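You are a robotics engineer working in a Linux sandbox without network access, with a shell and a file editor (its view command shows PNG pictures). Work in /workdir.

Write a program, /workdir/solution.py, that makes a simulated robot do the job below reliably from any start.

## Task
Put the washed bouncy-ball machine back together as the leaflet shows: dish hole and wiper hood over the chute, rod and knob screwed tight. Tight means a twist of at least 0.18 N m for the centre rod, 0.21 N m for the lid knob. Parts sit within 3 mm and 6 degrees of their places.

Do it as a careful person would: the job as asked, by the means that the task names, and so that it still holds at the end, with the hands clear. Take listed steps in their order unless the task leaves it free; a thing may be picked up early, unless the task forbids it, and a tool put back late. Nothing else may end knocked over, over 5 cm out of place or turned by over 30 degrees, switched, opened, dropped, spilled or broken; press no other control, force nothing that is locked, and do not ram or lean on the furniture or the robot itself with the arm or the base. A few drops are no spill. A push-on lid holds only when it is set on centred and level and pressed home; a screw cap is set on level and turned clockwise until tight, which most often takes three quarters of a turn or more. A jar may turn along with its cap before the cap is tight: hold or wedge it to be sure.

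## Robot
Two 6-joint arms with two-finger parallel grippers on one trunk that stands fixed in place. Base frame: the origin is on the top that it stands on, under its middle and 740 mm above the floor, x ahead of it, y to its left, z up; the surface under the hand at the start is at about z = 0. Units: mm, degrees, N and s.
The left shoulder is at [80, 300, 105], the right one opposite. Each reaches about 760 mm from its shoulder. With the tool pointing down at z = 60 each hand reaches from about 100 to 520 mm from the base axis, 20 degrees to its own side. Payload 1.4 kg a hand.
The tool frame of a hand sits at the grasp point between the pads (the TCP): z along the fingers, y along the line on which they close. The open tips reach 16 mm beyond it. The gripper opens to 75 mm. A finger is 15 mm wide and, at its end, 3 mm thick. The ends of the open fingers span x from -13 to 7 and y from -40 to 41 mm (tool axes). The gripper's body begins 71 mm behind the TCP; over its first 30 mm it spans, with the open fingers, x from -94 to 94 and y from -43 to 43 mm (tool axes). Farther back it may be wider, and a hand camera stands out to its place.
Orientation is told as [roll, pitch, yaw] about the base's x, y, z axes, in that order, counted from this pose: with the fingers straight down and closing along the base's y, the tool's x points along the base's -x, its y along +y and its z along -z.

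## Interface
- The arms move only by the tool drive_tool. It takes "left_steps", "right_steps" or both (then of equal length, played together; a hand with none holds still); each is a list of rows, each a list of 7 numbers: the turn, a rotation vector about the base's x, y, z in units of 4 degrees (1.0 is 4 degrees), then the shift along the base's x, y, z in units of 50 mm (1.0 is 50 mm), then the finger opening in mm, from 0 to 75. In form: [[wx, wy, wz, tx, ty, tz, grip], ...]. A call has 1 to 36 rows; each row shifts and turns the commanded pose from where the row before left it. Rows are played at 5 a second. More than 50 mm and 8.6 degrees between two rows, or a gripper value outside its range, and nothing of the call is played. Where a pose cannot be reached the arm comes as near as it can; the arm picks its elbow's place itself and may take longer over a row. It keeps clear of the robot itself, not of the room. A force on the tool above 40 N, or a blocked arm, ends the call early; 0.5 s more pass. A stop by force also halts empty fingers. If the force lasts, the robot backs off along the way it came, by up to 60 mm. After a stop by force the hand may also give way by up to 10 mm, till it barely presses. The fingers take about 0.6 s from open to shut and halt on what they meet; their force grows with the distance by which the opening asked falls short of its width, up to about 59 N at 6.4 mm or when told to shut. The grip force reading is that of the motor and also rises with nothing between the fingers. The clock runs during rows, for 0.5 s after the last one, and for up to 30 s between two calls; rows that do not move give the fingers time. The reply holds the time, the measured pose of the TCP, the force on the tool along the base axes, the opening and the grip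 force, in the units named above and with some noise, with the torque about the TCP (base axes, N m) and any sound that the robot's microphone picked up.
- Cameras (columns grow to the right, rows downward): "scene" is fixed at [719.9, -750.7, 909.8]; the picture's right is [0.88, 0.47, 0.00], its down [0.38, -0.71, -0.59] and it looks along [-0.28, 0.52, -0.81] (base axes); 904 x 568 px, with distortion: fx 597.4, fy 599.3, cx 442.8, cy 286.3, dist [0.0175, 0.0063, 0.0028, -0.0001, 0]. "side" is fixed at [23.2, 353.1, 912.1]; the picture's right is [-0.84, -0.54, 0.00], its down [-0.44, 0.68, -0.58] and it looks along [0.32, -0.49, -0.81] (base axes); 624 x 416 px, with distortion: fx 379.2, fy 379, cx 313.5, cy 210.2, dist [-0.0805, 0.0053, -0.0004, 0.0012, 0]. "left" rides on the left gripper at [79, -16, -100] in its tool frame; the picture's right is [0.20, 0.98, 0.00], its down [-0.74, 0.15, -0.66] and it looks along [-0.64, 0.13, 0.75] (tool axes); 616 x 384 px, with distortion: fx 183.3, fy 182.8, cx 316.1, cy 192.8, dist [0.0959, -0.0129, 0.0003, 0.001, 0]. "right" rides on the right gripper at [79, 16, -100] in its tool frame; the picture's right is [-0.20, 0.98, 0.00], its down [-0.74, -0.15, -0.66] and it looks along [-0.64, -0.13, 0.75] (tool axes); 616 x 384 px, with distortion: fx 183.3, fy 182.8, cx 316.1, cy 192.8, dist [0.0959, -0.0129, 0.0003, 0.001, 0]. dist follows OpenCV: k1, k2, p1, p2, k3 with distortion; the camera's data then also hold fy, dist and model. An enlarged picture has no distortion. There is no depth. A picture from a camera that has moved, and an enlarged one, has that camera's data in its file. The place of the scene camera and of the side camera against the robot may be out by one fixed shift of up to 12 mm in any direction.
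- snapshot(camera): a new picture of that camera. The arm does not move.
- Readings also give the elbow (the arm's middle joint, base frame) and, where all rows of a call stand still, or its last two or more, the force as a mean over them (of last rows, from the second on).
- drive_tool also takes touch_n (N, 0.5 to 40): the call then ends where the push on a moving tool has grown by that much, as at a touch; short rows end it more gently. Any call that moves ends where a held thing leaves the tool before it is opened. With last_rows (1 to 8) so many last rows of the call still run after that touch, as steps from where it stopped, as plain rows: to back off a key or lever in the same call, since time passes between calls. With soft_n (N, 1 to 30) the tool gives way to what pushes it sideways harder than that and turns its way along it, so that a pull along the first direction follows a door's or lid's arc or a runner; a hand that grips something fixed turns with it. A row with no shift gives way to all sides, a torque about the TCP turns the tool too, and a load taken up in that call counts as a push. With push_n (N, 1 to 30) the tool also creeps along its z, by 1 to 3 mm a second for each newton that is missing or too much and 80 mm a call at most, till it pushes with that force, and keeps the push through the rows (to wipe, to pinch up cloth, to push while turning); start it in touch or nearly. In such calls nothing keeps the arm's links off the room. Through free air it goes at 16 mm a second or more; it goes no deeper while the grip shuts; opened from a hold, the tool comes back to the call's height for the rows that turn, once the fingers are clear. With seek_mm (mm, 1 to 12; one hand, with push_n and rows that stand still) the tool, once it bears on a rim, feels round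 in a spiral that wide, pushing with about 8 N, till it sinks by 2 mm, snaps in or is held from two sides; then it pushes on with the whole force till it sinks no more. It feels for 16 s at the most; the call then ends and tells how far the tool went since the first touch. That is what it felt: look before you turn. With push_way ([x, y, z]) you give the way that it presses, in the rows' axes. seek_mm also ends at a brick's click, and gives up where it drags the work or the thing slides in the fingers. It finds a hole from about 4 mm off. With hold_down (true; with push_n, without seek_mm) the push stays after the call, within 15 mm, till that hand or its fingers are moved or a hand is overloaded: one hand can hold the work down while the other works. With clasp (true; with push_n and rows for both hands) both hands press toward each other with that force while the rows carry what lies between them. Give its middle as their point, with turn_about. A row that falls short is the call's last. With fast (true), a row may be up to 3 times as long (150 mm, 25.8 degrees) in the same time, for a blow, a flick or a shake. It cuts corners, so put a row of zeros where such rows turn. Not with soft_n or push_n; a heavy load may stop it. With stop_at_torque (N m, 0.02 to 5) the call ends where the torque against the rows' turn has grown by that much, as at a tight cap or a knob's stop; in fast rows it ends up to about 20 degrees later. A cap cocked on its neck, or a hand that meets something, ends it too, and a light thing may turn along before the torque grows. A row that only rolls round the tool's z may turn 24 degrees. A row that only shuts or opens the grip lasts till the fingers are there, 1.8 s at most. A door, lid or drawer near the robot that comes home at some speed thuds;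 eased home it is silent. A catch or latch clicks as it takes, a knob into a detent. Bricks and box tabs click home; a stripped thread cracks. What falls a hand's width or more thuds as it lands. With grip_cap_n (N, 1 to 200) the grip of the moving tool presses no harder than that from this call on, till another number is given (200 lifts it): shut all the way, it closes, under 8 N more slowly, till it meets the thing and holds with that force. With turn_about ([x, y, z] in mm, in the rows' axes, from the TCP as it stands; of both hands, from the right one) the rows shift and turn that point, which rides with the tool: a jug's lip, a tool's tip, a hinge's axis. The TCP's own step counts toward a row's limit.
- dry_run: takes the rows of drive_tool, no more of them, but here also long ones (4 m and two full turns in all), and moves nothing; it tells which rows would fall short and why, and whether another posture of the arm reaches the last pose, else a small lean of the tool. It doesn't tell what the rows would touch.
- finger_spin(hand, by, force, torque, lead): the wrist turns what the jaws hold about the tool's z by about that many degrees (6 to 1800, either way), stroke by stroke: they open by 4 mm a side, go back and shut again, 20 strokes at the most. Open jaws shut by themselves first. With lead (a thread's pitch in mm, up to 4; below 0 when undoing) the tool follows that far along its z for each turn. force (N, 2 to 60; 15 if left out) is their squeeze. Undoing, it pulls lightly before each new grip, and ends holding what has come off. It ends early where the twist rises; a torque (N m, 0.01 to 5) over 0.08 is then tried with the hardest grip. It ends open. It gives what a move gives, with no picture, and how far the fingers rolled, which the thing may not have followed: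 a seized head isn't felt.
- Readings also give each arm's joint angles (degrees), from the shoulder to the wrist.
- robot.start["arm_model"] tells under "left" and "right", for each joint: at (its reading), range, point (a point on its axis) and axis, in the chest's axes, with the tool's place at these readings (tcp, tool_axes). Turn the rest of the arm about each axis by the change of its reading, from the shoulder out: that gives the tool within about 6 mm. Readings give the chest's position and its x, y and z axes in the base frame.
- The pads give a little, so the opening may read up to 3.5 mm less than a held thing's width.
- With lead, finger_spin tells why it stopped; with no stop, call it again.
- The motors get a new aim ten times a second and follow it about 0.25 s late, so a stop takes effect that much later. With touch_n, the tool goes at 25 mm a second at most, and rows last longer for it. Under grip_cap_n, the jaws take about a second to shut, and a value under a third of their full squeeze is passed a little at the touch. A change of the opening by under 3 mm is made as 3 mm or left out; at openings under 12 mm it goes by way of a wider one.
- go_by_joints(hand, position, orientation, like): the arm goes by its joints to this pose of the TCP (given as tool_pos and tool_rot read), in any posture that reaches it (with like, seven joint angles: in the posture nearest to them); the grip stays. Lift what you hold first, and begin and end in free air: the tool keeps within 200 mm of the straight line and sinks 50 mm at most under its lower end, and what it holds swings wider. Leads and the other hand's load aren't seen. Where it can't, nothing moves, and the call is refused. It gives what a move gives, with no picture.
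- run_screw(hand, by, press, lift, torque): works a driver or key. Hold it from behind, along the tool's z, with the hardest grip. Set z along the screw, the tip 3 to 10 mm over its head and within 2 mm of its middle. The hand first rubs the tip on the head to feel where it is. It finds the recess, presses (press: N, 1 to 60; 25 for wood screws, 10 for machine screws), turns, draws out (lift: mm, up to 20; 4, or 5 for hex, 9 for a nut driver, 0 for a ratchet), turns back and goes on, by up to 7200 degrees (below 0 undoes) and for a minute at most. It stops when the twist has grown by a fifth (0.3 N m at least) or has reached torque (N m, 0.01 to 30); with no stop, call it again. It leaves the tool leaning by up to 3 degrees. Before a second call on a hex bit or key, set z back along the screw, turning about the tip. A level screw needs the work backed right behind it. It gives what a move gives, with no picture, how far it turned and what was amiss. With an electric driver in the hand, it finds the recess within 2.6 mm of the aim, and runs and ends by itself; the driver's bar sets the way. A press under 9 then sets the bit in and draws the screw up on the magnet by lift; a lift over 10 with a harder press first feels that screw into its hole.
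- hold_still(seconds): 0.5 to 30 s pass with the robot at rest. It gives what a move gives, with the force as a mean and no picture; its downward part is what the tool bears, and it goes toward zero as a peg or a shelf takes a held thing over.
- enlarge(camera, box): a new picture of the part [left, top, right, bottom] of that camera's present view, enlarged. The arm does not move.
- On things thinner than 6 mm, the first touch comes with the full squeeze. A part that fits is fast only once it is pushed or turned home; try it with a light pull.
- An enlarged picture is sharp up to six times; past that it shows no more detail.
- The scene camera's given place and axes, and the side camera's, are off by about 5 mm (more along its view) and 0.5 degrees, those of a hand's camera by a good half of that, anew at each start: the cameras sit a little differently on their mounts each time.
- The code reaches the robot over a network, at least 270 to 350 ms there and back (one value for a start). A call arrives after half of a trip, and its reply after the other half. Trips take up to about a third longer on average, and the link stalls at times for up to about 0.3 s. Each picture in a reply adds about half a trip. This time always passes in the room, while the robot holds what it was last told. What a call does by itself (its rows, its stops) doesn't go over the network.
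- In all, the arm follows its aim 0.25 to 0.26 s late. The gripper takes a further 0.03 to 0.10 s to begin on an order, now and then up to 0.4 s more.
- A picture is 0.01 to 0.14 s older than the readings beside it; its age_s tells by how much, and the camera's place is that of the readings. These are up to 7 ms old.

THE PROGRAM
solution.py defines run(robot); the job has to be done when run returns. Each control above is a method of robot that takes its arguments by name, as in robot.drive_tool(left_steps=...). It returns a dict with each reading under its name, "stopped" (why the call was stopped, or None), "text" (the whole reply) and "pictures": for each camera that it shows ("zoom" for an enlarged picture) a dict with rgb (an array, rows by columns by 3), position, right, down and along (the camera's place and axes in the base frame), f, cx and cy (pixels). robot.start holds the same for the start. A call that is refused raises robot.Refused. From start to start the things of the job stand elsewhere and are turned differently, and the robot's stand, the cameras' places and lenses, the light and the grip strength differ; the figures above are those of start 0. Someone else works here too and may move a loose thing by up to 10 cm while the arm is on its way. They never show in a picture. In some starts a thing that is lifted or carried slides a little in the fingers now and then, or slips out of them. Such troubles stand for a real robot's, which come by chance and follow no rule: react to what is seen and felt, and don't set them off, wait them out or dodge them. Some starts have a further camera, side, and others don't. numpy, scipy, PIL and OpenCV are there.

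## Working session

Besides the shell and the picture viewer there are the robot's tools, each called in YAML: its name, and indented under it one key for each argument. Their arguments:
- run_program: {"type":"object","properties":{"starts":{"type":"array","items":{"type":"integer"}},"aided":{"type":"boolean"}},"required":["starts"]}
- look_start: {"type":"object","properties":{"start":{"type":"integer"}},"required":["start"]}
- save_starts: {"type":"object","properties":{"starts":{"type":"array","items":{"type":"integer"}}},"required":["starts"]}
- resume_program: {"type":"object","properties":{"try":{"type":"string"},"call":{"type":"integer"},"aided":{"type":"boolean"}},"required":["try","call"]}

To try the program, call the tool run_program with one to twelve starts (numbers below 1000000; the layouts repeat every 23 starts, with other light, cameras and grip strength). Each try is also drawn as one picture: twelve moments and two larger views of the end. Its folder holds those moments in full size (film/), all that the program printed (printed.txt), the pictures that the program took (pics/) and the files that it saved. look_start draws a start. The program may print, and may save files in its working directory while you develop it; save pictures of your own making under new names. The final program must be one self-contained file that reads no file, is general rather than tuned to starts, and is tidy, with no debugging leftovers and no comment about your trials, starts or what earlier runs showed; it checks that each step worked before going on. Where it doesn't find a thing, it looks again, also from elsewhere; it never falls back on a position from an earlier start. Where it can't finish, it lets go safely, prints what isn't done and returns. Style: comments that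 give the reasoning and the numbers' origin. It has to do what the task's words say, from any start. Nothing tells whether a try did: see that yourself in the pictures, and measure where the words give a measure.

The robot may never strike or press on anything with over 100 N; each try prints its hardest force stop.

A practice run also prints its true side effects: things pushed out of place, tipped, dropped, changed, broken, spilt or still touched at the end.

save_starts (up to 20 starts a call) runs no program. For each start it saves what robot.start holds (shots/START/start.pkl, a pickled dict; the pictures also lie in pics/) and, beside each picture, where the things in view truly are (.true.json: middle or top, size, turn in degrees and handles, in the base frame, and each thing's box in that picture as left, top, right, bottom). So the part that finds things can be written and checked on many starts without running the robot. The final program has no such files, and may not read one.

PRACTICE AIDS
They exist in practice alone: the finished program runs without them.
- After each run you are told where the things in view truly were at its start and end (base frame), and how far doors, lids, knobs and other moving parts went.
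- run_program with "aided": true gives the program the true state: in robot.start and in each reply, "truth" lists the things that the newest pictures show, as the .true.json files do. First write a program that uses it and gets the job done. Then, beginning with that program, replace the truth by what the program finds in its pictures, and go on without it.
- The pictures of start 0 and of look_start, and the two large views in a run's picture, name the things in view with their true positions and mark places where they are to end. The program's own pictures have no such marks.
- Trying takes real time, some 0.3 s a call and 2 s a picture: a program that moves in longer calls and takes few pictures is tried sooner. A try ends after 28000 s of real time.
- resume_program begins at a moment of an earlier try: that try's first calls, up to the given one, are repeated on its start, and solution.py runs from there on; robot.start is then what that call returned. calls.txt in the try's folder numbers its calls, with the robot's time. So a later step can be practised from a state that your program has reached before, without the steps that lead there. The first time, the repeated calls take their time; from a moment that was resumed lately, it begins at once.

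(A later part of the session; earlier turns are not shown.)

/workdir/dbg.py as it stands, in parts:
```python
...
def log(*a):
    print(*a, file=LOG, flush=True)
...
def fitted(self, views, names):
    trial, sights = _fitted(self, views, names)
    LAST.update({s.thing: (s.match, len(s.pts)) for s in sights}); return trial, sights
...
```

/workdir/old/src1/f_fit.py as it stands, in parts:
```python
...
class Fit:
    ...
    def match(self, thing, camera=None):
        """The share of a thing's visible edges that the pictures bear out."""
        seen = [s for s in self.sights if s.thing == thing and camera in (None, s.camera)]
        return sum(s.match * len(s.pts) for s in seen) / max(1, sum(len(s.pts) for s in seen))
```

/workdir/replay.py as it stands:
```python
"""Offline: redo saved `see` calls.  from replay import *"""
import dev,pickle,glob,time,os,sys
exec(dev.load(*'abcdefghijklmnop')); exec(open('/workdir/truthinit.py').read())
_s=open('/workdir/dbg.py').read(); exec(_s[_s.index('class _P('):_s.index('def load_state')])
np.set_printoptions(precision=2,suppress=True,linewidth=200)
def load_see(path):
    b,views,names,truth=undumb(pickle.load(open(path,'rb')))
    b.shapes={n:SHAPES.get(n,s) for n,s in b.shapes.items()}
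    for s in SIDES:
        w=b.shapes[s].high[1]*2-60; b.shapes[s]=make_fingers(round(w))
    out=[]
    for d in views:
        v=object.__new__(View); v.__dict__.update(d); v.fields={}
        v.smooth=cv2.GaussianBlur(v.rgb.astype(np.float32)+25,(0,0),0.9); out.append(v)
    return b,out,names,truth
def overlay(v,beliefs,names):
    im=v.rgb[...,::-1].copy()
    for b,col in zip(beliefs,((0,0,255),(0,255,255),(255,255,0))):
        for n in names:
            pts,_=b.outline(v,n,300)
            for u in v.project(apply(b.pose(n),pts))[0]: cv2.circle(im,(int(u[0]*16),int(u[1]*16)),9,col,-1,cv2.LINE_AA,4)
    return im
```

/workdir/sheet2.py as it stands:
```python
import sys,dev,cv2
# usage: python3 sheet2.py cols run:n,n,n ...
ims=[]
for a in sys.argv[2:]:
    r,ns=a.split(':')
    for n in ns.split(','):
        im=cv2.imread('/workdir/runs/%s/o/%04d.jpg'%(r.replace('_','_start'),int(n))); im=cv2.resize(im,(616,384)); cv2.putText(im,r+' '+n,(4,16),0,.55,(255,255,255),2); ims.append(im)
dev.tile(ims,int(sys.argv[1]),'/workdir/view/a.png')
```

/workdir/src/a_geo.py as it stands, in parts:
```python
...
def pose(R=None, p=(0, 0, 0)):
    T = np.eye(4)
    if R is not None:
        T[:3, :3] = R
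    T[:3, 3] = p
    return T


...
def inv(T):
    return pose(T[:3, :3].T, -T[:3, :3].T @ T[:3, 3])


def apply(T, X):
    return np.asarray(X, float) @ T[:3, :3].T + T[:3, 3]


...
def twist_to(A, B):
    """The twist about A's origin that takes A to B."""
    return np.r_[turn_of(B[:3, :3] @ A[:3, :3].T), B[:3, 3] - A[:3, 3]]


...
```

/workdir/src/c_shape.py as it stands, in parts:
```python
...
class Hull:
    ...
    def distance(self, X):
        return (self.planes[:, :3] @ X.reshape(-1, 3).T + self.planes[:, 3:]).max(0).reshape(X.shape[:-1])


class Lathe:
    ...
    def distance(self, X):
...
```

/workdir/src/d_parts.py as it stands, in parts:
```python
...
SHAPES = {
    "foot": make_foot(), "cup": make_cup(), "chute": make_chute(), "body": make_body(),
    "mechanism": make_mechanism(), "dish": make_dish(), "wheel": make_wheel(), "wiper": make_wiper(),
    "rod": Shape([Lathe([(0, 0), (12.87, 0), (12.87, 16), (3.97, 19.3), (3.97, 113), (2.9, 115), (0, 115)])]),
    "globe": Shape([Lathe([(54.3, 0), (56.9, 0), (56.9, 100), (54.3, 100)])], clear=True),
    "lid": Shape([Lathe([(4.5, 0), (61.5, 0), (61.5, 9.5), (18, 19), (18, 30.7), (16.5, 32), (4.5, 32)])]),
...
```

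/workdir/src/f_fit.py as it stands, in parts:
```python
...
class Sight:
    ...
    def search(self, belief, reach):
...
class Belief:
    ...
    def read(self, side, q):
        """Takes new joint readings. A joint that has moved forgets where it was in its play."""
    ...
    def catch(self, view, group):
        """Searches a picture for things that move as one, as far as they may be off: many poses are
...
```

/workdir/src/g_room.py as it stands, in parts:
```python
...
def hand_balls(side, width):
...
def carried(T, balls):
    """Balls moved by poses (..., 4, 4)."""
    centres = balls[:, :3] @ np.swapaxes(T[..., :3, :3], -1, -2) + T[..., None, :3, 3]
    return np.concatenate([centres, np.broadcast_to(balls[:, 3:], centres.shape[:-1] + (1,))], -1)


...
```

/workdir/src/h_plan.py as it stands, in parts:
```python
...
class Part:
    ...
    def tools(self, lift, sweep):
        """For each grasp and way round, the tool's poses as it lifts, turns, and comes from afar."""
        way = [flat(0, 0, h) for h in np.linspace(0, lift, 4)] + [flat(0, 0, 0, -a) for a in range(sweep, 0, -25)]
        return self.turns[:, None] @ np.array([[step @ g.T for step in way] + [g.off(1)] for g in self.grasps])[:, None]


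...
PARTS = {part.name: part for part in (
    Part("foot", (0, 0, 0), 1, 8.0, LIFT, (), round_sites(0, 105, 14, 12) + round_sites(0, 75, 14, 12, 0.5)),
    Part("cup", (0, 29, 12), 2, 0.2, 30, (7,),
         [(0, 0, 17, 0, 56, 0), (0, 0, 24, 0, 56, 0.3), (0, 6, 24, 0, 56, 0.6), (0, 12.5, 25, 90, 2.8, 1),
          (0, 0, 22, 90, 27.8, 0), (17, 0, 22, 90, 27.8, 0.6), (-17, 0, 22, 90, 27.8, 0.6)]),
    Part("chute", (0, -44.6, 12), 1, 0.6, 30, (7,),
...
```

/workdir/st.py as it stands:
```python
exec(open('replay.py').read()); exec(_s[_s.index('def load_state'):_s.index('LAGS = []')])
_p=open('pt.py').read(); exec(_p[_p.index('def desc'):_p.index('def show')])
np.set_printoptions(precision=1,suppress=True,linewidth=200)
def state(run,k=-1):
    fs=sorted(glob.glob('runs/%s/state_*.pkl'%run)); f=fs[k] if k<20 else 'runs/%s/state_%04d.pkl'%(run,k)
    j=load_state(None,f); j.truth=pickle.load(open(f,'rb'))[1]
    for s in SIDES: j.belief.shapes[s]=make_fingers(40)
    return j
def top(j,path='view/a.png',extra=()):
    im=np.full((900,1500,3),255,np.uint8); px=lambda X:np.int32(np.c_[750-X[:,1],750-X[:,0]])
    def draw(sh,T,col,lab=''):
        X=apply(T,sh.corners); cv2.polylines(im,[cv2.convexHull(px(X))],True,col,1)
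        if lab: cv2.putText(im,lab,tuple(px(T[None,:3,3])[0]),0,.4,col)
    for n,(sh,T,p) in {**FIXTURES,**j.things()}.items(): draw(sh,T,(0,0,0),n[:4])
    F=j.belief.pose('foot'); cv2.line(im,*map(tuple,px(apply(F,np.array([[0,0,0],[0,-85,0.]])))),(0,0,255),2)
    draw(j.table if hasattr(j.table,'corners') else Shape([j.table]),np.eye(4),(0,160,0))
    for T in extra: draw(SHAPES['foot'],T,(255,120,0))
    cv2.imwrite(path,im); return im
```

View /workdir/view/a.png

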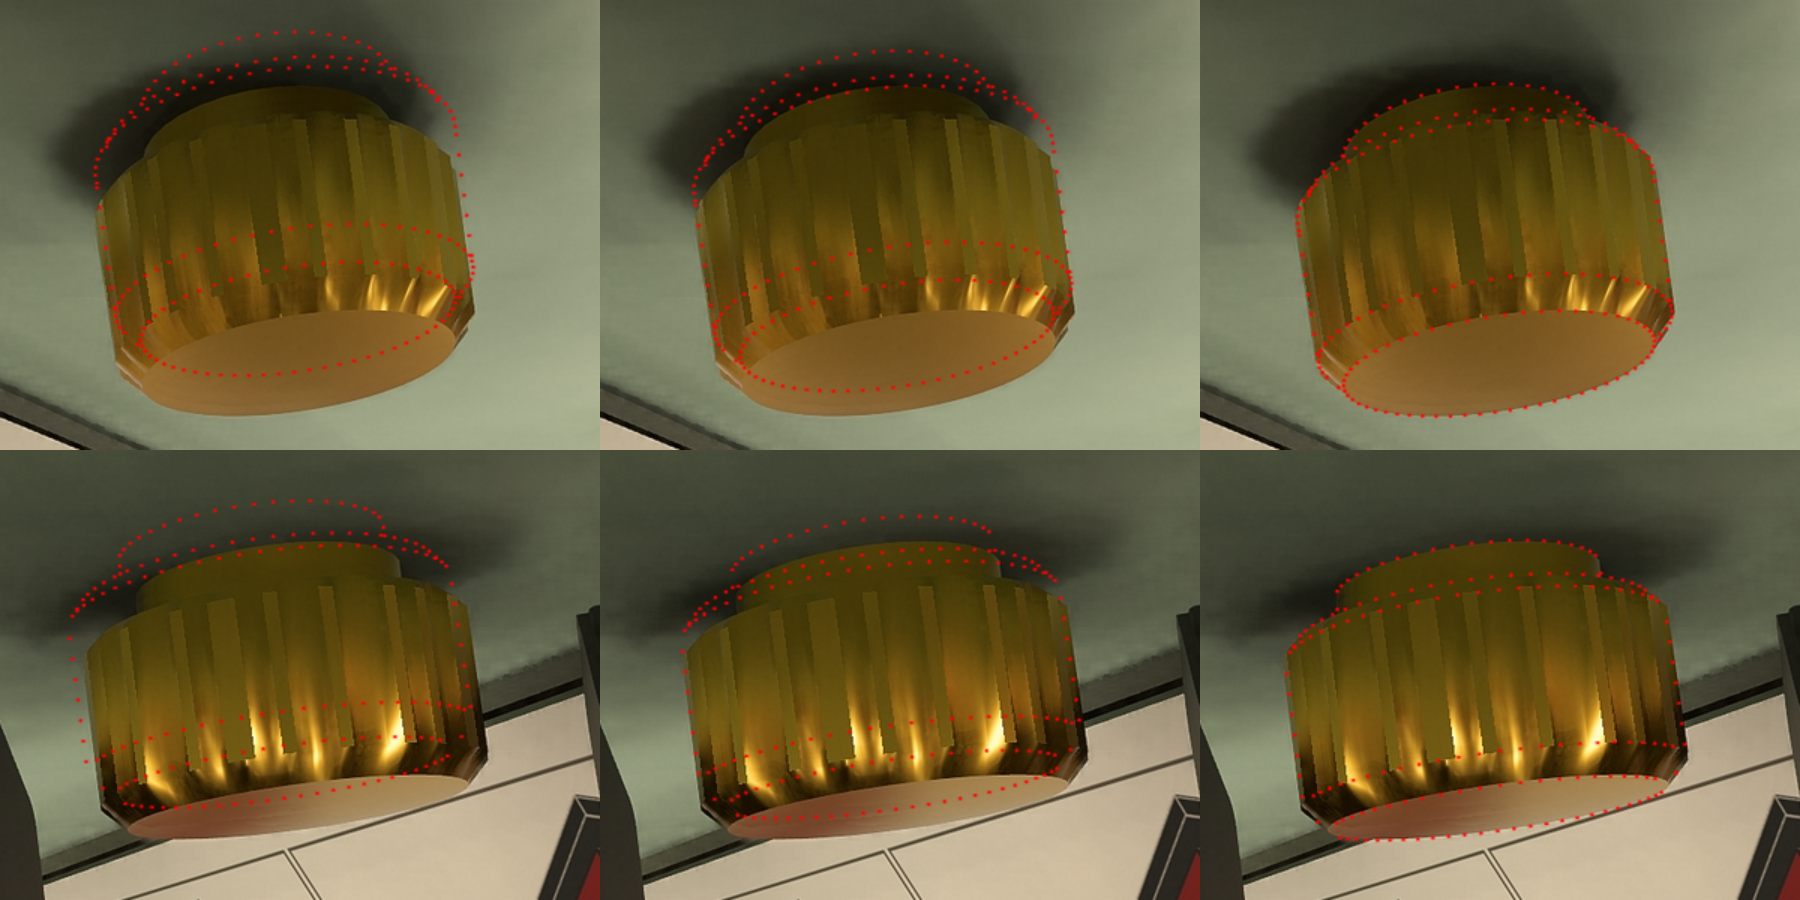

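```bash
cd /workdir; grep -n -E "== LEG|!! TROUBLE" runs/026_start118/log.txt | tail -9 | cut -c1-150; cat runs/026_start118/printed.txt | head; cat tlog.py; python3 tlog.py rod 70 026_start118 | cut -c1-220
```

```text
491:== LEG #410 wiper left g 32 lean 28 low 15 w 26 cost 2.2 seat 0s
546:== LEG #453 rod left g 12 lean 44 low 25 w 8 cost 1.8 seat 0s
599:== LEG #493 rod right g 4 lean 60 low 5 w 26 cost 2.9 sweep 120 0s
1234:!! TROUBLE in tighten: Trouble("the rod doesn't get tight")
1242:== LEG #1087 rod left g 3 lean 52 low 5 w 26 cost 2.6 sweep 90 0s
1310:== LEG #1148 globe right g 42 lean 68 low 91 w 4 cost 5.1 seat 1s
1363:== LEG #1188 lid left g 8 lean 44 low 20.5 w 36 cost 1.3 seat 0s
1424:== LEG #1237 knob left g 8 lean 44 low 7 w 31.4 cost 1.7 seat 0s
1474:== LEG #1274 knob left g 10 lean 60 low 7 w 31.4 cost 1.8 sweep 90 0s
The rod holds a twist of 0.53 N m.
The knob holds a twist of 0.34 N m.
The machine is together, with rod and knob tight.
import sys,re,pickle,glob
def show(run,name,tail=26):
    L=open('runs/%s/log.txt'%run).read().split('\n')
    i=max(k for k,l in enumerate(L) if l.startswith('>> tighten') and name in l)
    j=next((k for k in range(i+1,len(L)) if L[k].startswith('== ')),len(L))
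    out=[];cur=''
    for l in L[i:j]:
        m=re.match(r'  #(\d+) t\d+ driv (\w) n(\d+) (\{.*\})? .*M \[(.*?), (.*?), (.*?)\] w (\S+) (.*)',l)
        if m and m[4] and 'stop_at' in m[4]: cur+=' %.2f%s'%(float(m[7]),'S' if m[9].strip() else '')
        m=re.match(r' see #(\d+)',l)
        if m and cur:
            t=pickle.load(open('runs/%s/v/%04d.pkl'%(run,int(m[1])),'rb'))[3]
            f=t['foot']['yaw']; w=lambda a:(a+180)%360-180
            out.append('#%s%s | z %.0f yaw %.0f rod %.0f wip %.0f lid %.0f foot %.0f'%(m[1],cur,t[name]['foot_top_z'][0],w(t[name]['yaw']-f),w(t['rod']['yaw']-f),w(t['wiper']['yaw']-f),w(t['lid']['yaw']-f),f)); cur=''
    print(run,name,L[i-1][:100],len(out),'strokes'); print('\n'.join('   '+o for o in out[-tail:]))
for a in sys.argv[3:]: show(a,sys.argv[1],int(sys.argv[2]))Traceback (most recent call last):
  File "/workdir/tlog.py", line 16, in <module>
    for a in sys.argv[3:]: show(a,sys.argv[1],int(sys.argv[2]))
                           ~~~~^^^^^^^^^^^^^^^^^^^^^^^^^^^^^^^^
  File "/workdir/tlog.py", line 13, in show
    f=t['foot']['yaw']; w=lambda a:(a+180)%360-180
      ~^^^^^^^^
KeyError: 'foot'
```

```bash
cd /workdir; cat > tl2.py <<'E'
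import sys,re
# usage: tl2.py run from_call to_call : twists per stroke (unaided logs)
L=open('runs/%s/log.txt'%sys.argv[1]).read().split('\n'); a,b=int(sys.argv[2]),int(sys.argv[3]); cur=''
for l in L:
    m=re.match(r'  #(\d+) t\d+ driv (\w) n(\d+) (\{.*\})? (\[.*?\]) F (\[.*?\]) M \[(.*?), (.*?), (.*?)\] w (\S+) (.*)',l)
    if m and a<=int(m[1])<=b:
        if m[4] and 'stop_at' in m[4]: cur+=' %.2f%s'%(float(m[9]),'S' if m[11].strip() else ''); w=m[10]; z=m[5]
        elif cur: print('#'+m[1],cur,'w',w,z); cur=''
E
python3 tl2.py 026_start118 493 1150
```

```text
#519  -0.04 0.03 0.02 0.02 0.05 0.04 0.03 0.05 w 43.9 [369.8, 84.1, 180.3]
#525  0.07 0.03 w 25.1 [369.7, 82.7, 179.2]
#532  0.07 -0.03 w 24.4 [369.8, 82.6, 179.6]
#541  0.04 0.02 w 25.1 [370.0, 82.4, 180.2]
#548  0.11 0.02 w 25.1 [368.9, 82.8, 177.5]
#557  0.07 -0.02 w 24.6 [370.4, 82.5, 178.4]
#566  0.09 0.04 w 25.1 [369.4, 82.6, 178.5]
#573  0.03 0.03 w 24.8 [368.7, 83.0, 178.0]
#586  0.05 0.06 w 24.6 [370.8, 82.4, 175.6]
#595  0.06 0.05 w 25.1 [370.4, 82.5, 177.9]
#604  0.08 0.03 w 24.8 [370.0, 82.5, 177.3]
#611  0.05 0.04 w 24.6 [369.5, 82.7, 176.5]
#618  0.06 0.06 w 25.2 [369.0, 82.9, 175.7]
#625  0.04 -0.03 w 24.9 [369.4, 82.8, 175.3]
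#636  0.08 0.04 w 24.6 [370.5, 82.7, 174.5]
#645  0.12 0.05 w 25.1 [370.9, 82.1, 175.5]
#652  0.07 0.01 w 24.8 [369.6, 82.4, 175.1]
#659  0.07 0.04 w 24.6 [370.3, 82.5, 173.5]
#674  0.06 0.02 0.11 0.07 0.07 0.06 0.02 0.03 w 25.1 [369.8, 82.5, 174.3]
#689  0.06 0.08 0.04 0.06 0.05 0.05 0.01 0.04 w 24.8 [369.4, 82.6, 175.2]
#706  0.03 0.05 0.13 0.43 0.45 0.33 w 24.8 [371.4, 80.6, 169.8]
#717  -0.18S w 24.6 [375.1, 78.1, 167.6]
#726  -0.03S w 24.4 [375.7, 76.0, 171.3]
#731  -0.04S w 24.4 [375.1, 78.2, 170.8]
#738  -0.12S w 24.4 [374.8, 78.2, 168.1]
#745  -0.04S w 24.6 [375.1, 78.4, 167.6]
#752  -0.12S w 24.4 [375.3, 78.2, 167.6]
#759  -0.08S w 24.6 [375.5, 77.5, 166.9]
#766  -0.11S w 24.4 [375.1, 78.3, 168.2]
#773  0.01S w 24.4 [375.0, 78.6, 168.2]
#780  -0.08S w 24.4 [375.1, 78.5, 167.8]
#787  -0.13S w 24.4 [375.2, 78.8, 168.0]
#792  0.01S w 24.3 [375.1, 76.9, 170.0]
#799  -0.06S w 24.4 [375.5, 75.6, 169.7]
#808  0.00S w 24.4 [375.5, 76.5, 171.2]
#818  0.35 0.52 0.21 0.63 w 24.4 [372.9, 79.5, 169.6]
#827  -0.04S w 24.4 [375.3, 78.3, 167.9]
#834  0.02S w 24.4 [374.8, 78.6, 169.0]
#839  0.06S w 24.4 [375.1, 76.3, 169.8]
#844  0.00S w 24.4 [375.1, 77.6, 170.9]
#851  -0.09S w 24.3 [375.0, 77.2, 169.5]
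#858  0.03S w 24.4 [375.6, 76.2, 169.8]
#863  -0.11S w 24.3 [375.4, 77.7, 170.9]
#870  -0.04S w 24.4 [375.2, 76.6, 170.1]
#875  -0.09S w 24.4 [375.0, 79.8, 169.7]
#885  0.46 0.40 0.28 0.49 w 24.4 [373.4, 80.4, 169.2]
#894  -0.09S w 24.4 [374.9, 77.2, 169.3]
#901  -0.06S w 24.4 [374.9, 77.0, 169.8]
#908  -0.01S w 24.6 [375.0, 78.7, 168.0]
#915  -0.03S w 24.3 [375.2, 76.6, 169.6]
#922  -0.01S w 24.4 [375.1, 78.8, 167.4]
#927  0.07S w 24.4 [374.9, 77.4, 171.1]
#934  -0.04S w 24.4 [375.3, 75.6, 169.8]
#941  -0.02S w 24.4 [375.3, 76.1, 169.6]
#946  0.13S w 24.3 [374.8, 77.1, 170.1]
#957  0.00S w 24.4 [375.2, 77.9, 170.1]
#964  0.00S w 24.4 [375.1, 76.4, 169.5]
#973  -0.10S w 24.6 [375.1, 78.1, 167.2]
#982  0.03S w 24.4 [375.2, 77.1, 170.0]
#989  0.04S w 24.4 [375.3, 77.4, 169.5]
#994  -0.02S w 24.4 [375.6, 77.4, 170.5]
#1001  0.01S w 24.4 [375.2, 79.0, 168.0]
#1011  0.50 0.38 0.34 0.55 w 24.6 [373.8, 81.0, 168.8]
#1021  0.48 0.37 0.15 0.52 w 24.6 [373.8, 80.7, 168.6]
#1028  0.01S w 24.6 [374.9, 78.3, 167.3]
#1037  -0.01S w 24.6 [375.0, 78.5, 167.0]
#1053  -0.03 0.13 0.09 0.13 0.13 0.08 0.13 0.11 w 24.8 [370.0, 82.9, 173.6]
#1064  0.17 0.21 0.23 0.37 w 24.8 [371.0, 78.1, 170.3]
#1074  0.28 0.40 0.44 0.29 w 25.1 [372.1, 79.0, 167.6]
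#1084  0.32 0.29 0.58 0.32 w 25.2 [372.0, 79.1, 168.4]
#1109  0.05 0.03 0.02 0.05 0.01 -0.02 w 43.9 [376.8, 88.7, 170.0]
#1116  0.39 0.53 0.26 0.27 w 24.4 [372.3, 88.8, 171.9]
#1124  0.34 0.50 0.35 0.30 w 24.4 [373.0, 87.3, 171.9]
#1136  0.33 0.56 0.20 0.37 w 24.4 [374.0, 86.0, 171.5]
#1146  0.28 0.59 0.30 0.36 w 24.4 [374.1, 86.2, 171.6]
```

```bash
cd /workdir; grep -h -o "stopped in row.*" runs/026_start1*/log.txt | sed 's/row [0-9]*/row N/; s/[0-9.]* N m/X N m/g; s/[0-9.]* degrees/X degrees/' | cut -c1-220 | sort | uniq -c | sort -rn | head; grep -h "out of reach" runs/026_start1*/log.txt | cut -c1-420 | head -5; grep -B14 -A8 "out of the right arm" runs/026_start124/log.txt | cut -c1-170
```

```text
     58 stopped in row N (right hand): the torque grew by the amount asked; the commanded pose is now the measured one 
     58 stopped in row N (right hand): the torque grew by the amount asked; the commanded pose is now the measured one
     41 stopped in row N (left hand): the torque grew by the amount asked; the commanded pose is now the measured one 
     41 stopped in row N (left hand): the torque grew by the amount asked; the commanded pose is now the measured one
      3 stopped in row N (right hand): the held thing left the tool; the commanded pose is now the measured one')
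      3 stopped in row N (right hand): the held thing left the tool; the commanded pose is now the measured one 
      3 stopped in row N (right hand): the held thing left the tool; the commanded pose is now the measured one
      1 stopped in row N (left hand): the force on the tool passed its limit at 40 N (the readings are from after the stop); the commanded pose is now the measured one')
      1 stopped in row N (left hand): the force on the tool passed its limit at 40 N (the readings are from after the stop); the commanded pose is now the measured one 
      1 stopped in row N (left hand): the force on the tool passed its limit at 40 N (the readings are from after the stop); the commanded pose is now the measured one
     TEXT left hand out of reach, approached as far as the arm can: row 18 (row 18: joint 4 at its end (1 is at the shoulder); short by 24.0 mm and 6.0 degrees) | stops so far: 1, the hardest at 40 N
!! TROUBLE in approach: Trouble('the left arm was stopped on its way: out of reach')
     TEXT right hand out of reach, approached as far as the arm can: row 9 (row 9: joint 4 at its end (1 is at the shoulder); short by 5.0 mm and 1.0 degrees)
  #892 t2168 driv r n3  [320.3, 45.0, 284.4] F [2.7, 4.8, 5.2] M [-0.1, 0.13, -0.04] w 31.0  
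  #893 t2169 driv r n3  [319.6, 45.6, 284.1] F [0.3, 0.1, 0.8] M [0.01, 0.0, 0.02] w 31.0  
>> sway #893 knob   
  #894 t2176 driv r n28  [318.2, 46.5, 280.6] F [0.5, 0.0, -1.2] M [0.04, -0.03, 0.05] w 31.0  
  #895 t2177 driv r n3  [318.5, 47.1, 276.7] F [1.6, 2.7, -0.7] M [-0.33, 0.04, -0.06] w 31.0  
  #896 t2179 driv r n3  [318.7, 47.1, 276.4] F [1.0, 2.6, 1.9] M [-0.21, 0.06, 0.0] w 31.0  
>> sway #896 knob   
  #897 t2185 driv r n28  [318.8, 47.0, 276.0] F [-0.3, -0.7, -1.2] M [-0.06, -0.24, 0.05] w 31.0  
 see #898 right 0.9s knob 0.55/132 ; foot 0.00/0; lid 0.79/207 
   knob 
>> release #898 knob
  #899 t2190 driv r n11  [317.4, 49.4, 275.9] F [0.9, -0.4, -0.4] M [0.21, -0.06, 0.06] w 31.0  
  #900 t2191 driv r n4  [317.8, 49.1, 275.9] F [-3.5, -9.7, -9.7] M [0.51, -0.09, 0.01] w 31.0  
  #901 t2192 driv r n3  [317.8, 49.4, 280.7] F [1.0, 0.9, -0.5] M [0.04, 0.02, -0.03] w 38.0  
!! TROUBLE in release: Trouble("out of the right arm's reach")
>> recover #901 knob
  #902 t2195 driv r n6  [319.0, 49.8, 319.9] F [1.2, 1.9, 1.1] M [0.02, 0.03, 0.01] w 38.0  
== state 0902 at call 902
>> next_leg #902
<< next_leg <<run_path>.Leg object at 0x7f78714399f0>
== LEG #902 knob left g 10 lean 60 low 7 w 31.4 cost 1.8 sweep 90 0s
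  #903 t2203 driv r n35  [180.7, -472.6, 399.8] F [0.8, 0.5, 0.4] M [0.04, 0.01, -0.05] w 38.0  
>> tighten #903 knob
```

```bash
cd /workdir; grep -B62 -A3 "chute doesn't go in" runs/026_start126/log.txt | grep -v TEXT | cut -c1-130 | grep -E "see|>>|!!|==" | tail -32; grep -E "== LEG.*chute" runs/026_start126/log.txt
```

```text
 see #99 right 0.1s chut 0.91/432  
 see #101 right 0.2s chut 0.86/315  
 see #104 right 0.7s chut 0.87/352  
>> insert #104 chute
>> approach #104 right  foot
 see #107 right 0.4s foot 0.72/381 ; cup 0.78/288 
 see #108 right 0.3s  
 see #110 right 1.0s chut 0.86/351 ; foot 0.75/328; cup 0.71/120 
 see #113 right 0.8s chut 0.86/355 ; foot 0.73/293; cup 0.74/111 
 see #115 right 0.6s chut 0.87/357 ; foot 0.74/298; cup 0.76/113 
 see #117 right 0.7s chut 0.87/354 ; foot 0.75/300; cup 0.76/113 
>> sway #120 chute   
 see #123 right 1.0s chut 0.87/352 ; foot 0.73/302; cup 0.73/111 
 see #125 right 0.8s chut 0.84/355 ; foot 0.70/286; cup 0.77/113 
 see #127 right 0.6s chut 0.84/358 ; foot 0.72/297; cup 0.74/113 
>> sway #130 chute   
 see #133 right 1.1s chut 0.65/363 ; foot 0.75/305; cup 0.76/116 
 see #135 right 0.8s chut 0.87/352 ; foot 0.71/299; cup 0.78/121 
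 see #137 right 0.8s chut 0.83/354 ; foot 0.72/293; cup 0.75/118 
>> sway #140 chute   
 see #143 right 1.1s chut 0.84/351 ; foot 0.71/304; cup 0.75/112 
 see #145 right 0.9s chut 0.87/356 ; foot 0.71/299; cup 0.73/117 
 see #147 right 0.7s chut 0.82/357 ; foot 0.74/294; cup 0.73/124 
>> sway #150 chute   
 see #153 right 1.2s chut 0.84/357 ; foot 0.74/291; cup 0.75/102 
!! TROUBLE in insert: Trouble("the chute doesn't go in")
>> recover #153 chute
== LEG #92 chute right g 49 lean 36 low 21 w 38 cost 3.0 seat 0s
== LEG #157 chute right g 49 lean 36 low 21 w 38 cost 4.8 seat 1s
```

```bash
cd /workdir; awk '/#109 t/{f=1} f{print} /#134 t/{exit}' runs/026_start126/log.txt | grep -v TEXT | cut -c1-120; cat > /tmp/t.py <<'E'
exec(open('st.py').read())
for n in (117,123,127,137,147):
    b,views,names,truth=load_see('runs/026_start126/v/%04d.pkl'%n)
    t,_=b.fitted(views,names)
    P=t.pose('foot','right')
    print(n,twist_to(PARTS['chute'].seat,t.pose('chute','foot')),'post pts in tool frame', apply(P,np.array([[0,0,164.],[0,0,140],[0,0,100]])).round(1).tolist())
    H=carried(inv(P),hand_balls('right',37))
    d=SHAPES['foot'].distance(H[:,:3])-H[:,3]; i=d.argmin(); print('   gap',d[i].round(1),hand_balls('right',37)[i])
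E
python3 - < /tmp/t.py
```

```text
  #109 t289 driv r n25  [329.8, -216.1, 80.5] F [0.3, 0.2, -1.1] M [-0.03, 0.0, 0.01] w 37.0  
 see #110 right 1.0s chut 0.86/351 ; foot 0.75/328; cup 0.71/120 
  #111 t292 driv r n4  [325.2, -215.7, 83.6] F [-0.9, 0.0, -1.3] M [-0.06, -0.01, 0.0] w 37.0  
  #112 t295 driv r n10  [325.5, -214.8, 65.2] F [-0.2, 0.0, -0.3] M [-0.02, 0.04, -0.01] w 37.0  
 see #113 right 0.8s chut 0.86/355 ; foot 0.73/293; cup 0.74/111 
  #114 t299 driv r n10  [326.0, -214.4, 65.6] F [0.5, 0.1, 0.1] M [-0.02, 0.01, 0.0] w 37.0  
 see #115 right 0.6s chut 0.87/357 ; foot 0.74/298; cup 0.76/113 
  #116 t303 driv r n10  [326.0, -214.2, 66.3] F [0.1, -0.4, -0.4] M [-0.02, 0.01, 0.02] w 37.0  
 see #117 right 0.7s chut 0.87/354 ; foot 0.75/300; cup 0.76/113 
  #118 t306 driv r n3  [324.3, -214.8, 61.0] F [0.7, -0.4, -0.4] M [-0.1, 0.07, 0.02] w 37.0  
  #119 t307 driv r n3  [324.6, -214.8, 60.8] F [2.2, -0.3, 3.5] M [-0.15, 0.04, 0.08] w 37.0  
  #120 t309 driv r n3  [324.9, -214.1, 60.7] F [-1.5, -0.2, 4.7] M [-0.19, 0.1, 0.11] w 37.0  
>> sway #120 chute   
  #121 t315 driv r n28  [324.5, -215.4, 60.7] F [-2.8, 1.0, 3.9] M [-0.09, 0.03, 0.02] w 37.0  
  #122 t318 driv r n10  [324.9, -215.1, 70.8] F [-1.5, -0.6, -1.7] M [0.0, -0.02, 0.01] w 37.0  
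 see #123 right 1.0s chut 0.87/352 ; foot 0.73/302; cup 0.73/111 
  #124 t322 driv r n9  [325.0, -215.0, 65.3] F [0.1, 0.8, -0.1] M [-0.01, 0.0, -0.01] w 37.0  
 see #125 right 0.8s chut 0.84/355 ; foot 0.70/286; cup 0.77/113 
  #126 t326 driv r n10  [326.2, -215.5, 65.6] F [0.3, -0.4, -0.1] M [0.0, 0.03, -0.01] w 37.0  
 see #127 right 0.6s chut 0.84/358 ; foot 0.72/297; cup 0.74/113 
  #128 t329 driv r n3  [325.5, -214.5, 62.1] F [0.9, -1.9, -2.5] M [0.08, 0.04, 0.05] w 37.0  
  #129 t330 driv r n3  [325.8, -215.1, 60.2] F [1.2, -1.4, 1.3] M [-0.01, 0.04, -0.03] w 37.0  
  #130 t332 driv r n3  [326.0, -214.1, 59.7] F [1.0, -0.9, 3.9] M [0.0, 0.05, 0.0] w 37.0  
>> sway #130 chute   
  #131 t338 driv r n28  [325.6, -214.5, 59.2] F [-1.6, -0.7, 3.8] M [0.13, -0.02, 0.02] w 37.0  
  #132 t341 driv r n10  [325.6, -214.5, 70.6] F [0.3, 0.0, -1.8] M [0.01, -0.03, 0.0] w 37.0  
 see #133 right 1.1s chut 0.65/363 ; foot 0.75/305; cup 0.76/116 
  #134 t346 driv r n9  [324.7, -214.5, 65.3] F [1.2, -0.8, -0.8] M [0.04, 0.01, 0.01] w 37.0  
117 [ 0.  -0.3  0.   0.7  0.8 13.1] post pts in tool frame [[-97.4, 0.4, -49.2], [-83.0, 0.5, -30.1], [-58.9, 0.6, 1.9]]
   gap 12.4 [-66.8  30.  -54.   12.7]
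123 [ 0.5  1.1  0.1 -1.3  0.9 17.5] post pts in tool frame [[-95.3, 1.4, -44.9], [-80.7, 0.9, -25.9], [-56.4, 0.1, 5.9]]
   gap 12.1 [-66.8  30.  -54.   12.7]
127 [ 0.2  0.1 -0.1  0.4  0.4 12.4] post pts in tool frame [[-98.5, 1.0, -49.1], [-84.0, 0.9, -30.0], [-59.8, 0.8, 1.9]]
   gap 12.0 [-66.8  30.  -54.   12.7]
137 [ 0.1  0.1  0.2 -0.2  0.6 12.3] post pts in tool frame [[-98.2, 0.1, -49.8], [-83.7, 0.0, -30.6], [-59.6, -0.1, 1.3]]
   gap 12.8 [-66.8  30.  -54.   12.7]
147 [-0.   0.1  0.   0.1  0.  11.9] post pts in tool frame [[-98.5, 0.7, -50.1], [-84.1, 0.6, -30.9], [-60.2, 0.4, 1.1]]
   gap 12.3 [-66.8  30.  -54.   12.7]
```

```bash
cd /workdir; awk '/#153 /{f=1} f{print} /== LEG.*body/{exit}' runs/026_start126/log.txt | grep -v TEXT | cut -c1-120 | head -48;  python3 sheet2.py 2 026_126:117,147
```

```text
 see #153 right 1.2s chut 0.84/357 ; foot 0.74/291; cup 0.75/102 
!! TROUBLE in insert: Trouble("the chute doesn't go in")
>> recover #153 chute
  #154 t392 driv r n6  [321.8, -215.9, 78.5] F [-0.1, -0.2, -1.4] M [-0.06, 0.0, 0.0] w 37.0  
  #155 t398 driv r n26  [357.2, -206.6, 215.9] F [1.6, -0.4, -0.4] M [-0.01, 0.06, -0.04] w 37.0  
 see #156 right 2.0s chut 0.88/361  
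 see #157 right 0.2s foot 0.78/400 ; cup 0.76/288 
== state 0157 at call 157
>> next_leg #157
<< next_leg <<run_path>.Leg object at 0x7f85d18d3040>
== LEG #157 chute right g 49 lean 36 low 21 w 38 cost 4.8 seat 1s
>> insert #157 chute
>> approach #157 right  foot
  #158 t405 driv r n6  [355.1, -207.2, 216.5] F [0.9, -0.5, -0.3] M [-0.01, 0.06, -0.02] w 37.0  
  #159 t407 driv r n6  [363.7, -205.8, 226.2] F [-0.5, 0.0, -2.9] M [0.02, 0.01, 0.03] w 37.0  
 see #160 right 0.2s foot 0.78/391 ; cup 0.79/288 
 see #161 right 0.4s  
  #162 t415 driv r n25  [329.4, -213.5, 86.2] F [-1.0, 0.3, -0.5] M [-0.01, -0.01, 0.06] w 37.0  
 see #163 right 0.7s chut 0.85/358 ; foot 0.76/330; cup 0.80/96 
  #164 t418 driv r n4  [327.2, -214.4, 83.4] F [-2.4, 0.6, -2.1] M [-0.02, 0.0, -0.04] w 37.0  
  #165 t421 driv r n10  [325.4, -213.7, 65.1] F [0.0, -0.1, -0.3] M [-0.01, -0.01, 0.0] w 37.0  
 see #166 right 0.8s chut 0.83/357 ; foot 0.72/296; cup 0.73/122 
  #167 t425 driv r n10  [324.5, -214.3, 64.8] F [1.1, 0.3, -1.0] M [-0.06, 0.0, 0.0] w 37.0  
 see #168 right 0.8s chut 0.84/358 ; foot 0.75/286; cup 0.73/126 
  #169 t429 driv r n10  [325.8, -215.0, 65.8] F [0.0, -0.3, -0.5] M [-0.02, 0.03, 0.0] w 37.0  
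 see #170 right 0.8s chut 0.84/358 ; foot 0.73/296; cup 0.75/116 
  #171 t432 driv r n3  [326.2, -214.9, 61.3] F [-0.8, 0.0, 0.1] M [-0.03, 0.05, -0.01] w 37.0  
  #172 t433 driv r n3  [325.9, -215.0, 60.2] F [0.9, -0.6, 1.5] M [-0.07, 0.03, 0.03] w 37.0  
  #173 t435 driv r n3  [326.0, -214.7, 59.8] F [0.7, -1.2, 2.8] M [0.02, 0.05, 0.01] w 37.0  
>> sway #173 chute   
  #174 t441 driv r n28  [325.4, -214.4, 59.5] F [-0.5, -0.6, 4.4] M [0.09, 0.08, 0.01] w 37.0  
  #175 t444 driv r n10  [324.6, -215.0, 71.7] F [-1.2, 0.6, -1.5] M [-0.02, -0.02, 0.03] w 37.0  
 see #176 right 1.1s chut 0.84/361 ; foot 0.72/301; cup 0.75/112 
  #177 t448 driv r n9  [326.3, -213.9, 66.5] F [0.1, -1.9, -0.2] M [-0.01, -0.02, 0.02] w 37.0  
 see #178 right 0.9s chut 0.87/354 ; foot 0.75/302; cup 0.77/117 
  #179 t453 driv r n10  [325.2, -214.2, 65.3] F [2.8, -0.1, -0.3] M [0.0, 0.01, 0.09] w 37.0  
 see #180 right 0.9s chut 0.83/359 ; foot 0.73/294; cup 0.78/118 
  #181 t456 driv r n3  [325.1, -214.9, 60.6] F [1.0, -1.2, -0.6] M [0.02, 0.01, 0.02] w 37.0  
  #182 t457 driv r n3  [326.0, -216.0, 57.3] F [-0.8, -0.2, 0.1] M [0.0, 0.03, -0.04] w 37.0  
  #183 t458 driv r n3  [325.8, -216.1, 53.6] F [1.0, 0.1, 0.7] M [-0.02, -0.01, -0.04] w 37.0  
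  #184 t460 driv r n3  [326.1, -216.2, 53.2] F [2.3, 0.2, 2.5] M [-0.02, 0.09, -0.01] w 37.0  
>> sway #184 chute   
  #185 t466 driv r n28  [325.6, -216.1, 52.9] F [-0.2, -0.1, 3.8] M [0.1, 0.01, 0.0] w 37.0  
 see #186 right 0.7s chut 0.84/298 ; foot 0.74/262; cup 0.71/75 
   chute 
>> release #186 chute
  #187 t469 driv r n4  [325.0, -215.7, 53.5] F [0.6, -0.7, 0.2] M [0.06, 0.04, 0.04] w 37.0  
  #188 t471 driv r n3  [324.8, -215.6, 53.5] F [0.2, -0.8, 0.1] M [0.0, -0.02, 0.02] w 45.0  
```

View /workdir/view/a.png

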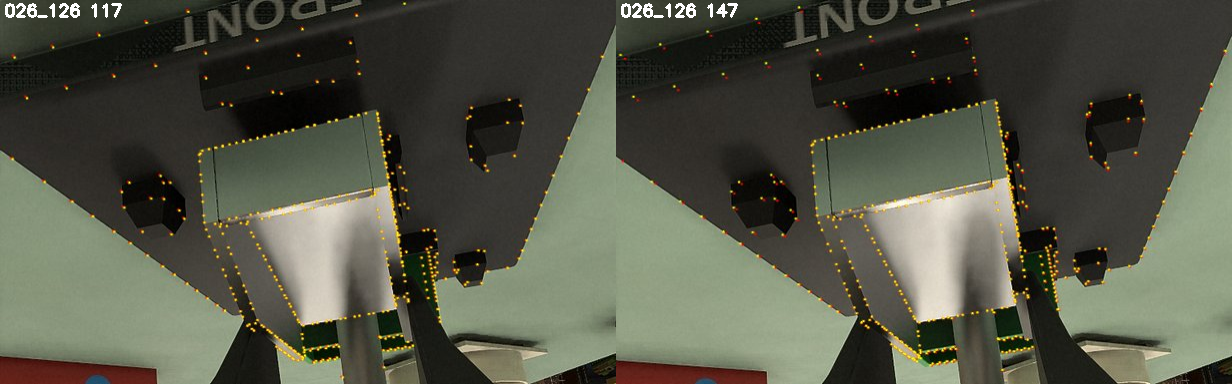

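```bash
cd /workdir; cat > ins.py <<'E'
import re,glob,sys,collections
R=collections.defaultdict(list)
for f in sorted(sum((glob.glob('runs/%s_start*/log.txt'%r) for r in sys.argv[1:]),[])):
    L=open(f).read().split('\n'); cur=None
    for i,l in enumerate(L):
        if l.startswith('>> insert'): cur=[l.split()[-1],'']
        elif cur and l.startswith('>> sway'):
            z=lambda l: float(re.search(r'\[(.*?), (.*?), (.*?)\] F',l)[3])
            try:
                a=next(x for x in L[i::-1] if ' driv ' in x); b=next(x for x in L[i:] if ' driv ' in x)
                cur[1]+='+' if z(a)-z(b)>2 else '.'
            except Exception: pass
        elif cur and (l.startswith('>> release') or 'TROUBLE' in l):
            R[cur[0]].append(cur[1]+('X' if 'TROUBLE' in l else '')); cur=None
for k,v in R.items(): print(k,' '.join(x or '_' for x in v))
E
python3 ins.py 025 026
```

```text
cup . . . . . .....X . . . . . +....X ....X ....X ....X ..+..X ....X .. . . . X ++. +. . . . . . . . ..
chute .. ....X ..X .. . .. ... . . .. .. ... +. . . . ... . . . . . + X .+. . ....X ..
body . . . . . . . +. X . . . . . . . . .. . . .. . . .
mechanism . ... . . +. .+. . +. . . .+. +. . .. .+. +++. . . .. .. +.
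dish . . . . . +. . . . . . . . . . . . . . . +.
wheel . . . . . . . . . . . . . . . . . . . .
wiper . . . . . . . . . . . . . . . . . . . .
rod . . . . . . . . . . . . +. . . . . . . .
globe . . . . . . +. . . . . . +. . . . . . . .
lid . . . +. . +. . . . . . . . +. . . . ++. . .
knob . . . . . . ...+.X ..+++.X ...+.X ....X ..+.+.X ...+.X ....X ....X ....X X +. . . +. . +. . +. . . +. . .
```

```bash
cd /workdir; for f in $(grep -l "held thing left" runs/*/log.txt); do echo $f; awk '/== LEG/{leg=$4" "$5} /^>> /{ph=$2} /driv.*held thing left/{print "   ",leg,ph,"|",substr(prev,1,62),"|",substr($0,1,64), substr($0,index($0,"stopped"),18)} /driv/{prev=$0}' $f; done
```

```text
runs/017_start20/log.txt
     approach |   #64 t142 driv l n13  [468.3, -30.8, 78.0] F [4.9, -5.0, 2.2] |   #66 t145 driv l n12  [472.5, -34.3, 145.8] F [-2.8, 1.5, -1.5] stopped in row 6 (
runs/019_start23/log.txt
      |   #157 t301 driv r n3  [291.9, -192.0, 183.9] F [0.3, 0.6, 0.2 |   #158 t304 driv r n23 {'stop_at_torque': 0.2} [282.7, -183.6, 1 stopped in row 11 
runs/022_start41/log.txt
     approach |   #986 t2128 driv r n13  [220.1, -400.4, 82.8] F [0.2, -0.6, - |   #988 t2131 driv r n19  [244.1, -425.0, 164.1] F [2.5, 0.0, -0. stopped in row 7 (
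runs/023_start76/log.txt
    lid left approach |   #630 t1544 driv l n16  [130.5, -166.9, 161.9] F [-0.3, -0.2, |   #631 t1550 driv l n36  [215.5, -38.5, 368.7] F [-0.2, -1.2, -0 stopped in row 21 
runs/024_start74/log.txt
     approach |   #972 t2429 driv l n7  [297.7, -86.2, 282.6] F [0.0, -5.2, 0. |   #973 t2431 driv l n7  [295.2, -87.7, 295.0] F [-1.1, -0.5, -0. stopped in row 5 (
runs/025_start111/log.txt
    body right approach |   #169 t440 driv r n3  [77.4, -83.9, 98.6] F [1.5, 0.1, 0.9] M |   #170 t443 driv r n12  [78.7, -77.9, 143.9] F [-0.8, 0.4, 0.1]  stopped in row 11 
runs/025_start93/log.txt
    body left approach |   #161 t426 driv l n13  [552.7, 226.1, 123.9] F [-2.0, -0.9, - |   #163 t431 driv l n36  [502.0, 177.6, 290.3] F [0.0, -1.1, 0.2] stopped in row 10 
runs/025_start95/log.txt
    mechanism left approach |   #577 t1360 driv l n3  [196.8, 311.6, 54.6] F [1.5, -0.4, 1.5 |   #578 t1363 driv l n12  [194.3, 312.1, 92.4] F [0.1, 0.6, -0.3] stopped in row 11 
runs/026_start124/log.txt
    chute right approach |   #115 t283 driv r n12  [208.4, 178.3, 65.4] F [0.0, -0.6, -1. |   #117 t288 driv r n12  [212.6, 184.3, 217.8] F [-1.9, -6.5, -5. stopped in row 10 
    mechanism right approach |   #232 t546 driv r n3  [308.4, 207.2, 55.6] F [0.8, 0.5, -0.9] |   #233 t549 driv r n12  [310.8, 212.5, 102.6] F [1.2, 0.6, 1.3]  stopped in row 10 
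runs/026_start126/log.txt
    mechanism right approach |   #277 t682 driv r n3  [525.4, -98.8, 55.8] F [0.7, 0.7, 1.0]  |   #278 t685 driv r n13  [529.9, -96.0, 99.1] F [2.4, 0.6, -1.6]  stopped in row 12 
```

```bash
cd /workdir; rm -rf /tmp/src_bak_ctx11; cp -r src /tmp/src_bak_ctx11; cat ed.py mc.py; cat src/a_geo*
```

```text
def sub(p,*pairs):
    s=open('/workdir/src/'+p+'.py').read()
    for a,b in zip(pairs[::2],pairs[1::2]):
        assert s.count(a)==1,(p,a,s.count(a))
        s=s.replace(a,b)
    open('/workdir/src/'+p+'.py','w').write(s)
def between(p,a,b,new):
    s=open('/workdir/src/'+p+'.py').read(); i=s.index(a); k=s.index(b,i) if b else len(s)
    open('/workdir/src/'+p+'.py','w').write(s[:i]+new+s[k:])
# planner-only Monte Carlo: env S (layouts), N (trials each), W ('foot' | 'part' | 'none'), SEED, MIRROR
exec(open('pt.py').read())
def outline(j,n,T): 
    X=apply(T,SHAPES[n].corners)[:,:2]; X=X[ConvexHull(X).vertices]
    return np.vstack([X+t*(np.roll(X,1,0)-X) for t in np.arange(0,1,.1)])
def clear(j,n,T):
    X=np.c_[outline(j,n,T),np.full(len(outline(j,n,T)),5.)]
    for m,(sh,P,pad) in {**FIXTURES,**j.things([n])}.items():
        if m=='wall': continue
        h=Hull(apply(P,sh.corners)*[1,1,100]-100*UP)
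        if h.distance(X).min()<(-3 if m in FIXTURES else 5): return False
        if Hull(apply(T,SHAPES[n].corners)*[1,1,100]-100*UP).distance(P[None,:3,3])[0]<0: return False
    return X[:,0].min()>10
def setup(S,k,W):
    j=job_at(S); rng=np.random.default_rng([S,k,int(os.environ.get('SEED',0))])
    if k%2 and os.environ.get('MIRROR'):
        for n in j.loose():
            T=j.belief.value[n]; j.belief.value[n]=flat(T[0,3],-T[1,3],0,-yaw_of(T)+(180 if n in('leaflet',) else rng.uniform(-25,25)+180))
        j.note_table()
    n='foot' if W=='foot' else rng.choice(list(PARTS)[1:]); T0=j.belief.pose(n)
    for _ in range(200*(W!='none')):
        a,r=rng.uniform(0,6.283),rng.uniform(50,100); T=shifted(T0,[r*np.cos(a),r*np.sin(a),0])
        if clear(j,n,T): j.belief.value[n]=T; break
    return j,n
def simulate(j):
    line='';tot=0
    for i in range(45):
        try: leg=j.next_leg()
        except Trouble as e: return line+' STUCK %s'%e,tot
        if leg is None: return line,tot
        n,p=leg.name,leg.part
        if leg.sweep: line+='[%d]'%leg.sweep; j.tight.append(n); continue
        line+=('' if line.endswith('>') else ' %s:'%n[:2])+'%s%d'%(leg.side[0],leg.grasp.lean)+('/%.0f'%leg.cost if leg.cost>8 else ''); tot+=leg.cost
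        if leg.spot is not None:
            j.belief.value[n]=leg.spot; line+='>'
            if n=='foot': line+='%s'%np.r_[leg.spot[:2,3],yaw_of(leg.spot)].round().astype(int)
        else: j.belief.add(n,raised(p.seat,-p.thread),spread(1,1,1,1),'foot'); j.machine.append(n)
    return line+' LOOP',tot
if os.environ.get('S'):
  for S in eval(os.environ['S']):
    for k in eval(os.environ.get('N','range(1)')):
        j,n=setup(S,k,os.environ.get('W','foot')); t=time.process_time(); T=j.belief.pose(n)
        line,tot=simulate(j)
        print('%2d.%d'%(S,k),n[:4],np.r_[T[:2,3],yaw_of(T)].round().astype(int),line,'=%.0f'%tot,'%.0fs'%(time.process_time()-t),flush=True)
import contextlib
import copy
import functools
import itertools

import cv2
import numpy as np
from scipy.linalg import block_diag
from scipy.spatial import ConvexHull
from scipy.spatial.transform import Rotation

UP = np.array([0.0, 0.0, 1.0])


# ---------------------------------------------------------------- poses
# A pose is a 4 x 4 matrix in mm. A twist is [turn (degrees), shift (mm)].

def pose(R=None, p=(0, 0, 0)):
    T = np.eye(4)
    if R is not None:
        T[:3, :3] = R
    T[:3, 3] = p
    return T


def turn(w):
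    """Rotation matrix of a rotation vector in degrees."""
    return cv2.Rodrigues(np.radians(np.asarray(w, float)))[0]


def turn_of(R):
    return np.degrees(Rotation.from_matrix(R).as_rotvec())


def flat(x, y, z=0.0, yaw=0.0):
    return pose(turn([0, 0, yaw]), (x, y, z))


def inv(T):
    return pose(T[:3, :3].T, -T[:3, :3].T @ T[:3, 3])


def apply(T, X):
    return np.asarray(X, float) @ T[:3, :3].T + T[:3, 3]


def shifted(T, v):
    return pose(T[:3, :3], T[:3, 3] + v)


def raised(T, dz):
    return shifted(T, UP * dz)


def twisted(T, d, about=None):
    """T after the twist d (base axes) about a point, by default its own origin."""
    c = T[:3, 3] if about is None else np.asarray(about, float)
    R = turn(d[:3])
    return pose(R @ T[:3, :3], R @ (T[:3, 3] - c) + c + d[3:])


def twist_to(A, B):
    """The twist about A's origin that takes A to B."""
    return np.r_[turn_of(B[:3, :3] @ A[:3, :3].T), B[:3, 3] - A[:3, 3]]


def yaw_of(T):
    return np.degrees(np.arctan2(T[1, 0] - T[0, 1], T[0, 0] + T[1, 1]))


def tilt_of(T):
    return np.degrees(np.arccos(np.clip(T[2, 2], -1, 1)))


def wrap(a, period=360.0):
    return (a + period / 2) % period - period / 2


def norm(v):
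    return float(np.linalg.norm(v))


def unit(v):
    return v / np.maximum(np.linalg.norm(v, axis=-1, keepdims=True), 1e-9)
```

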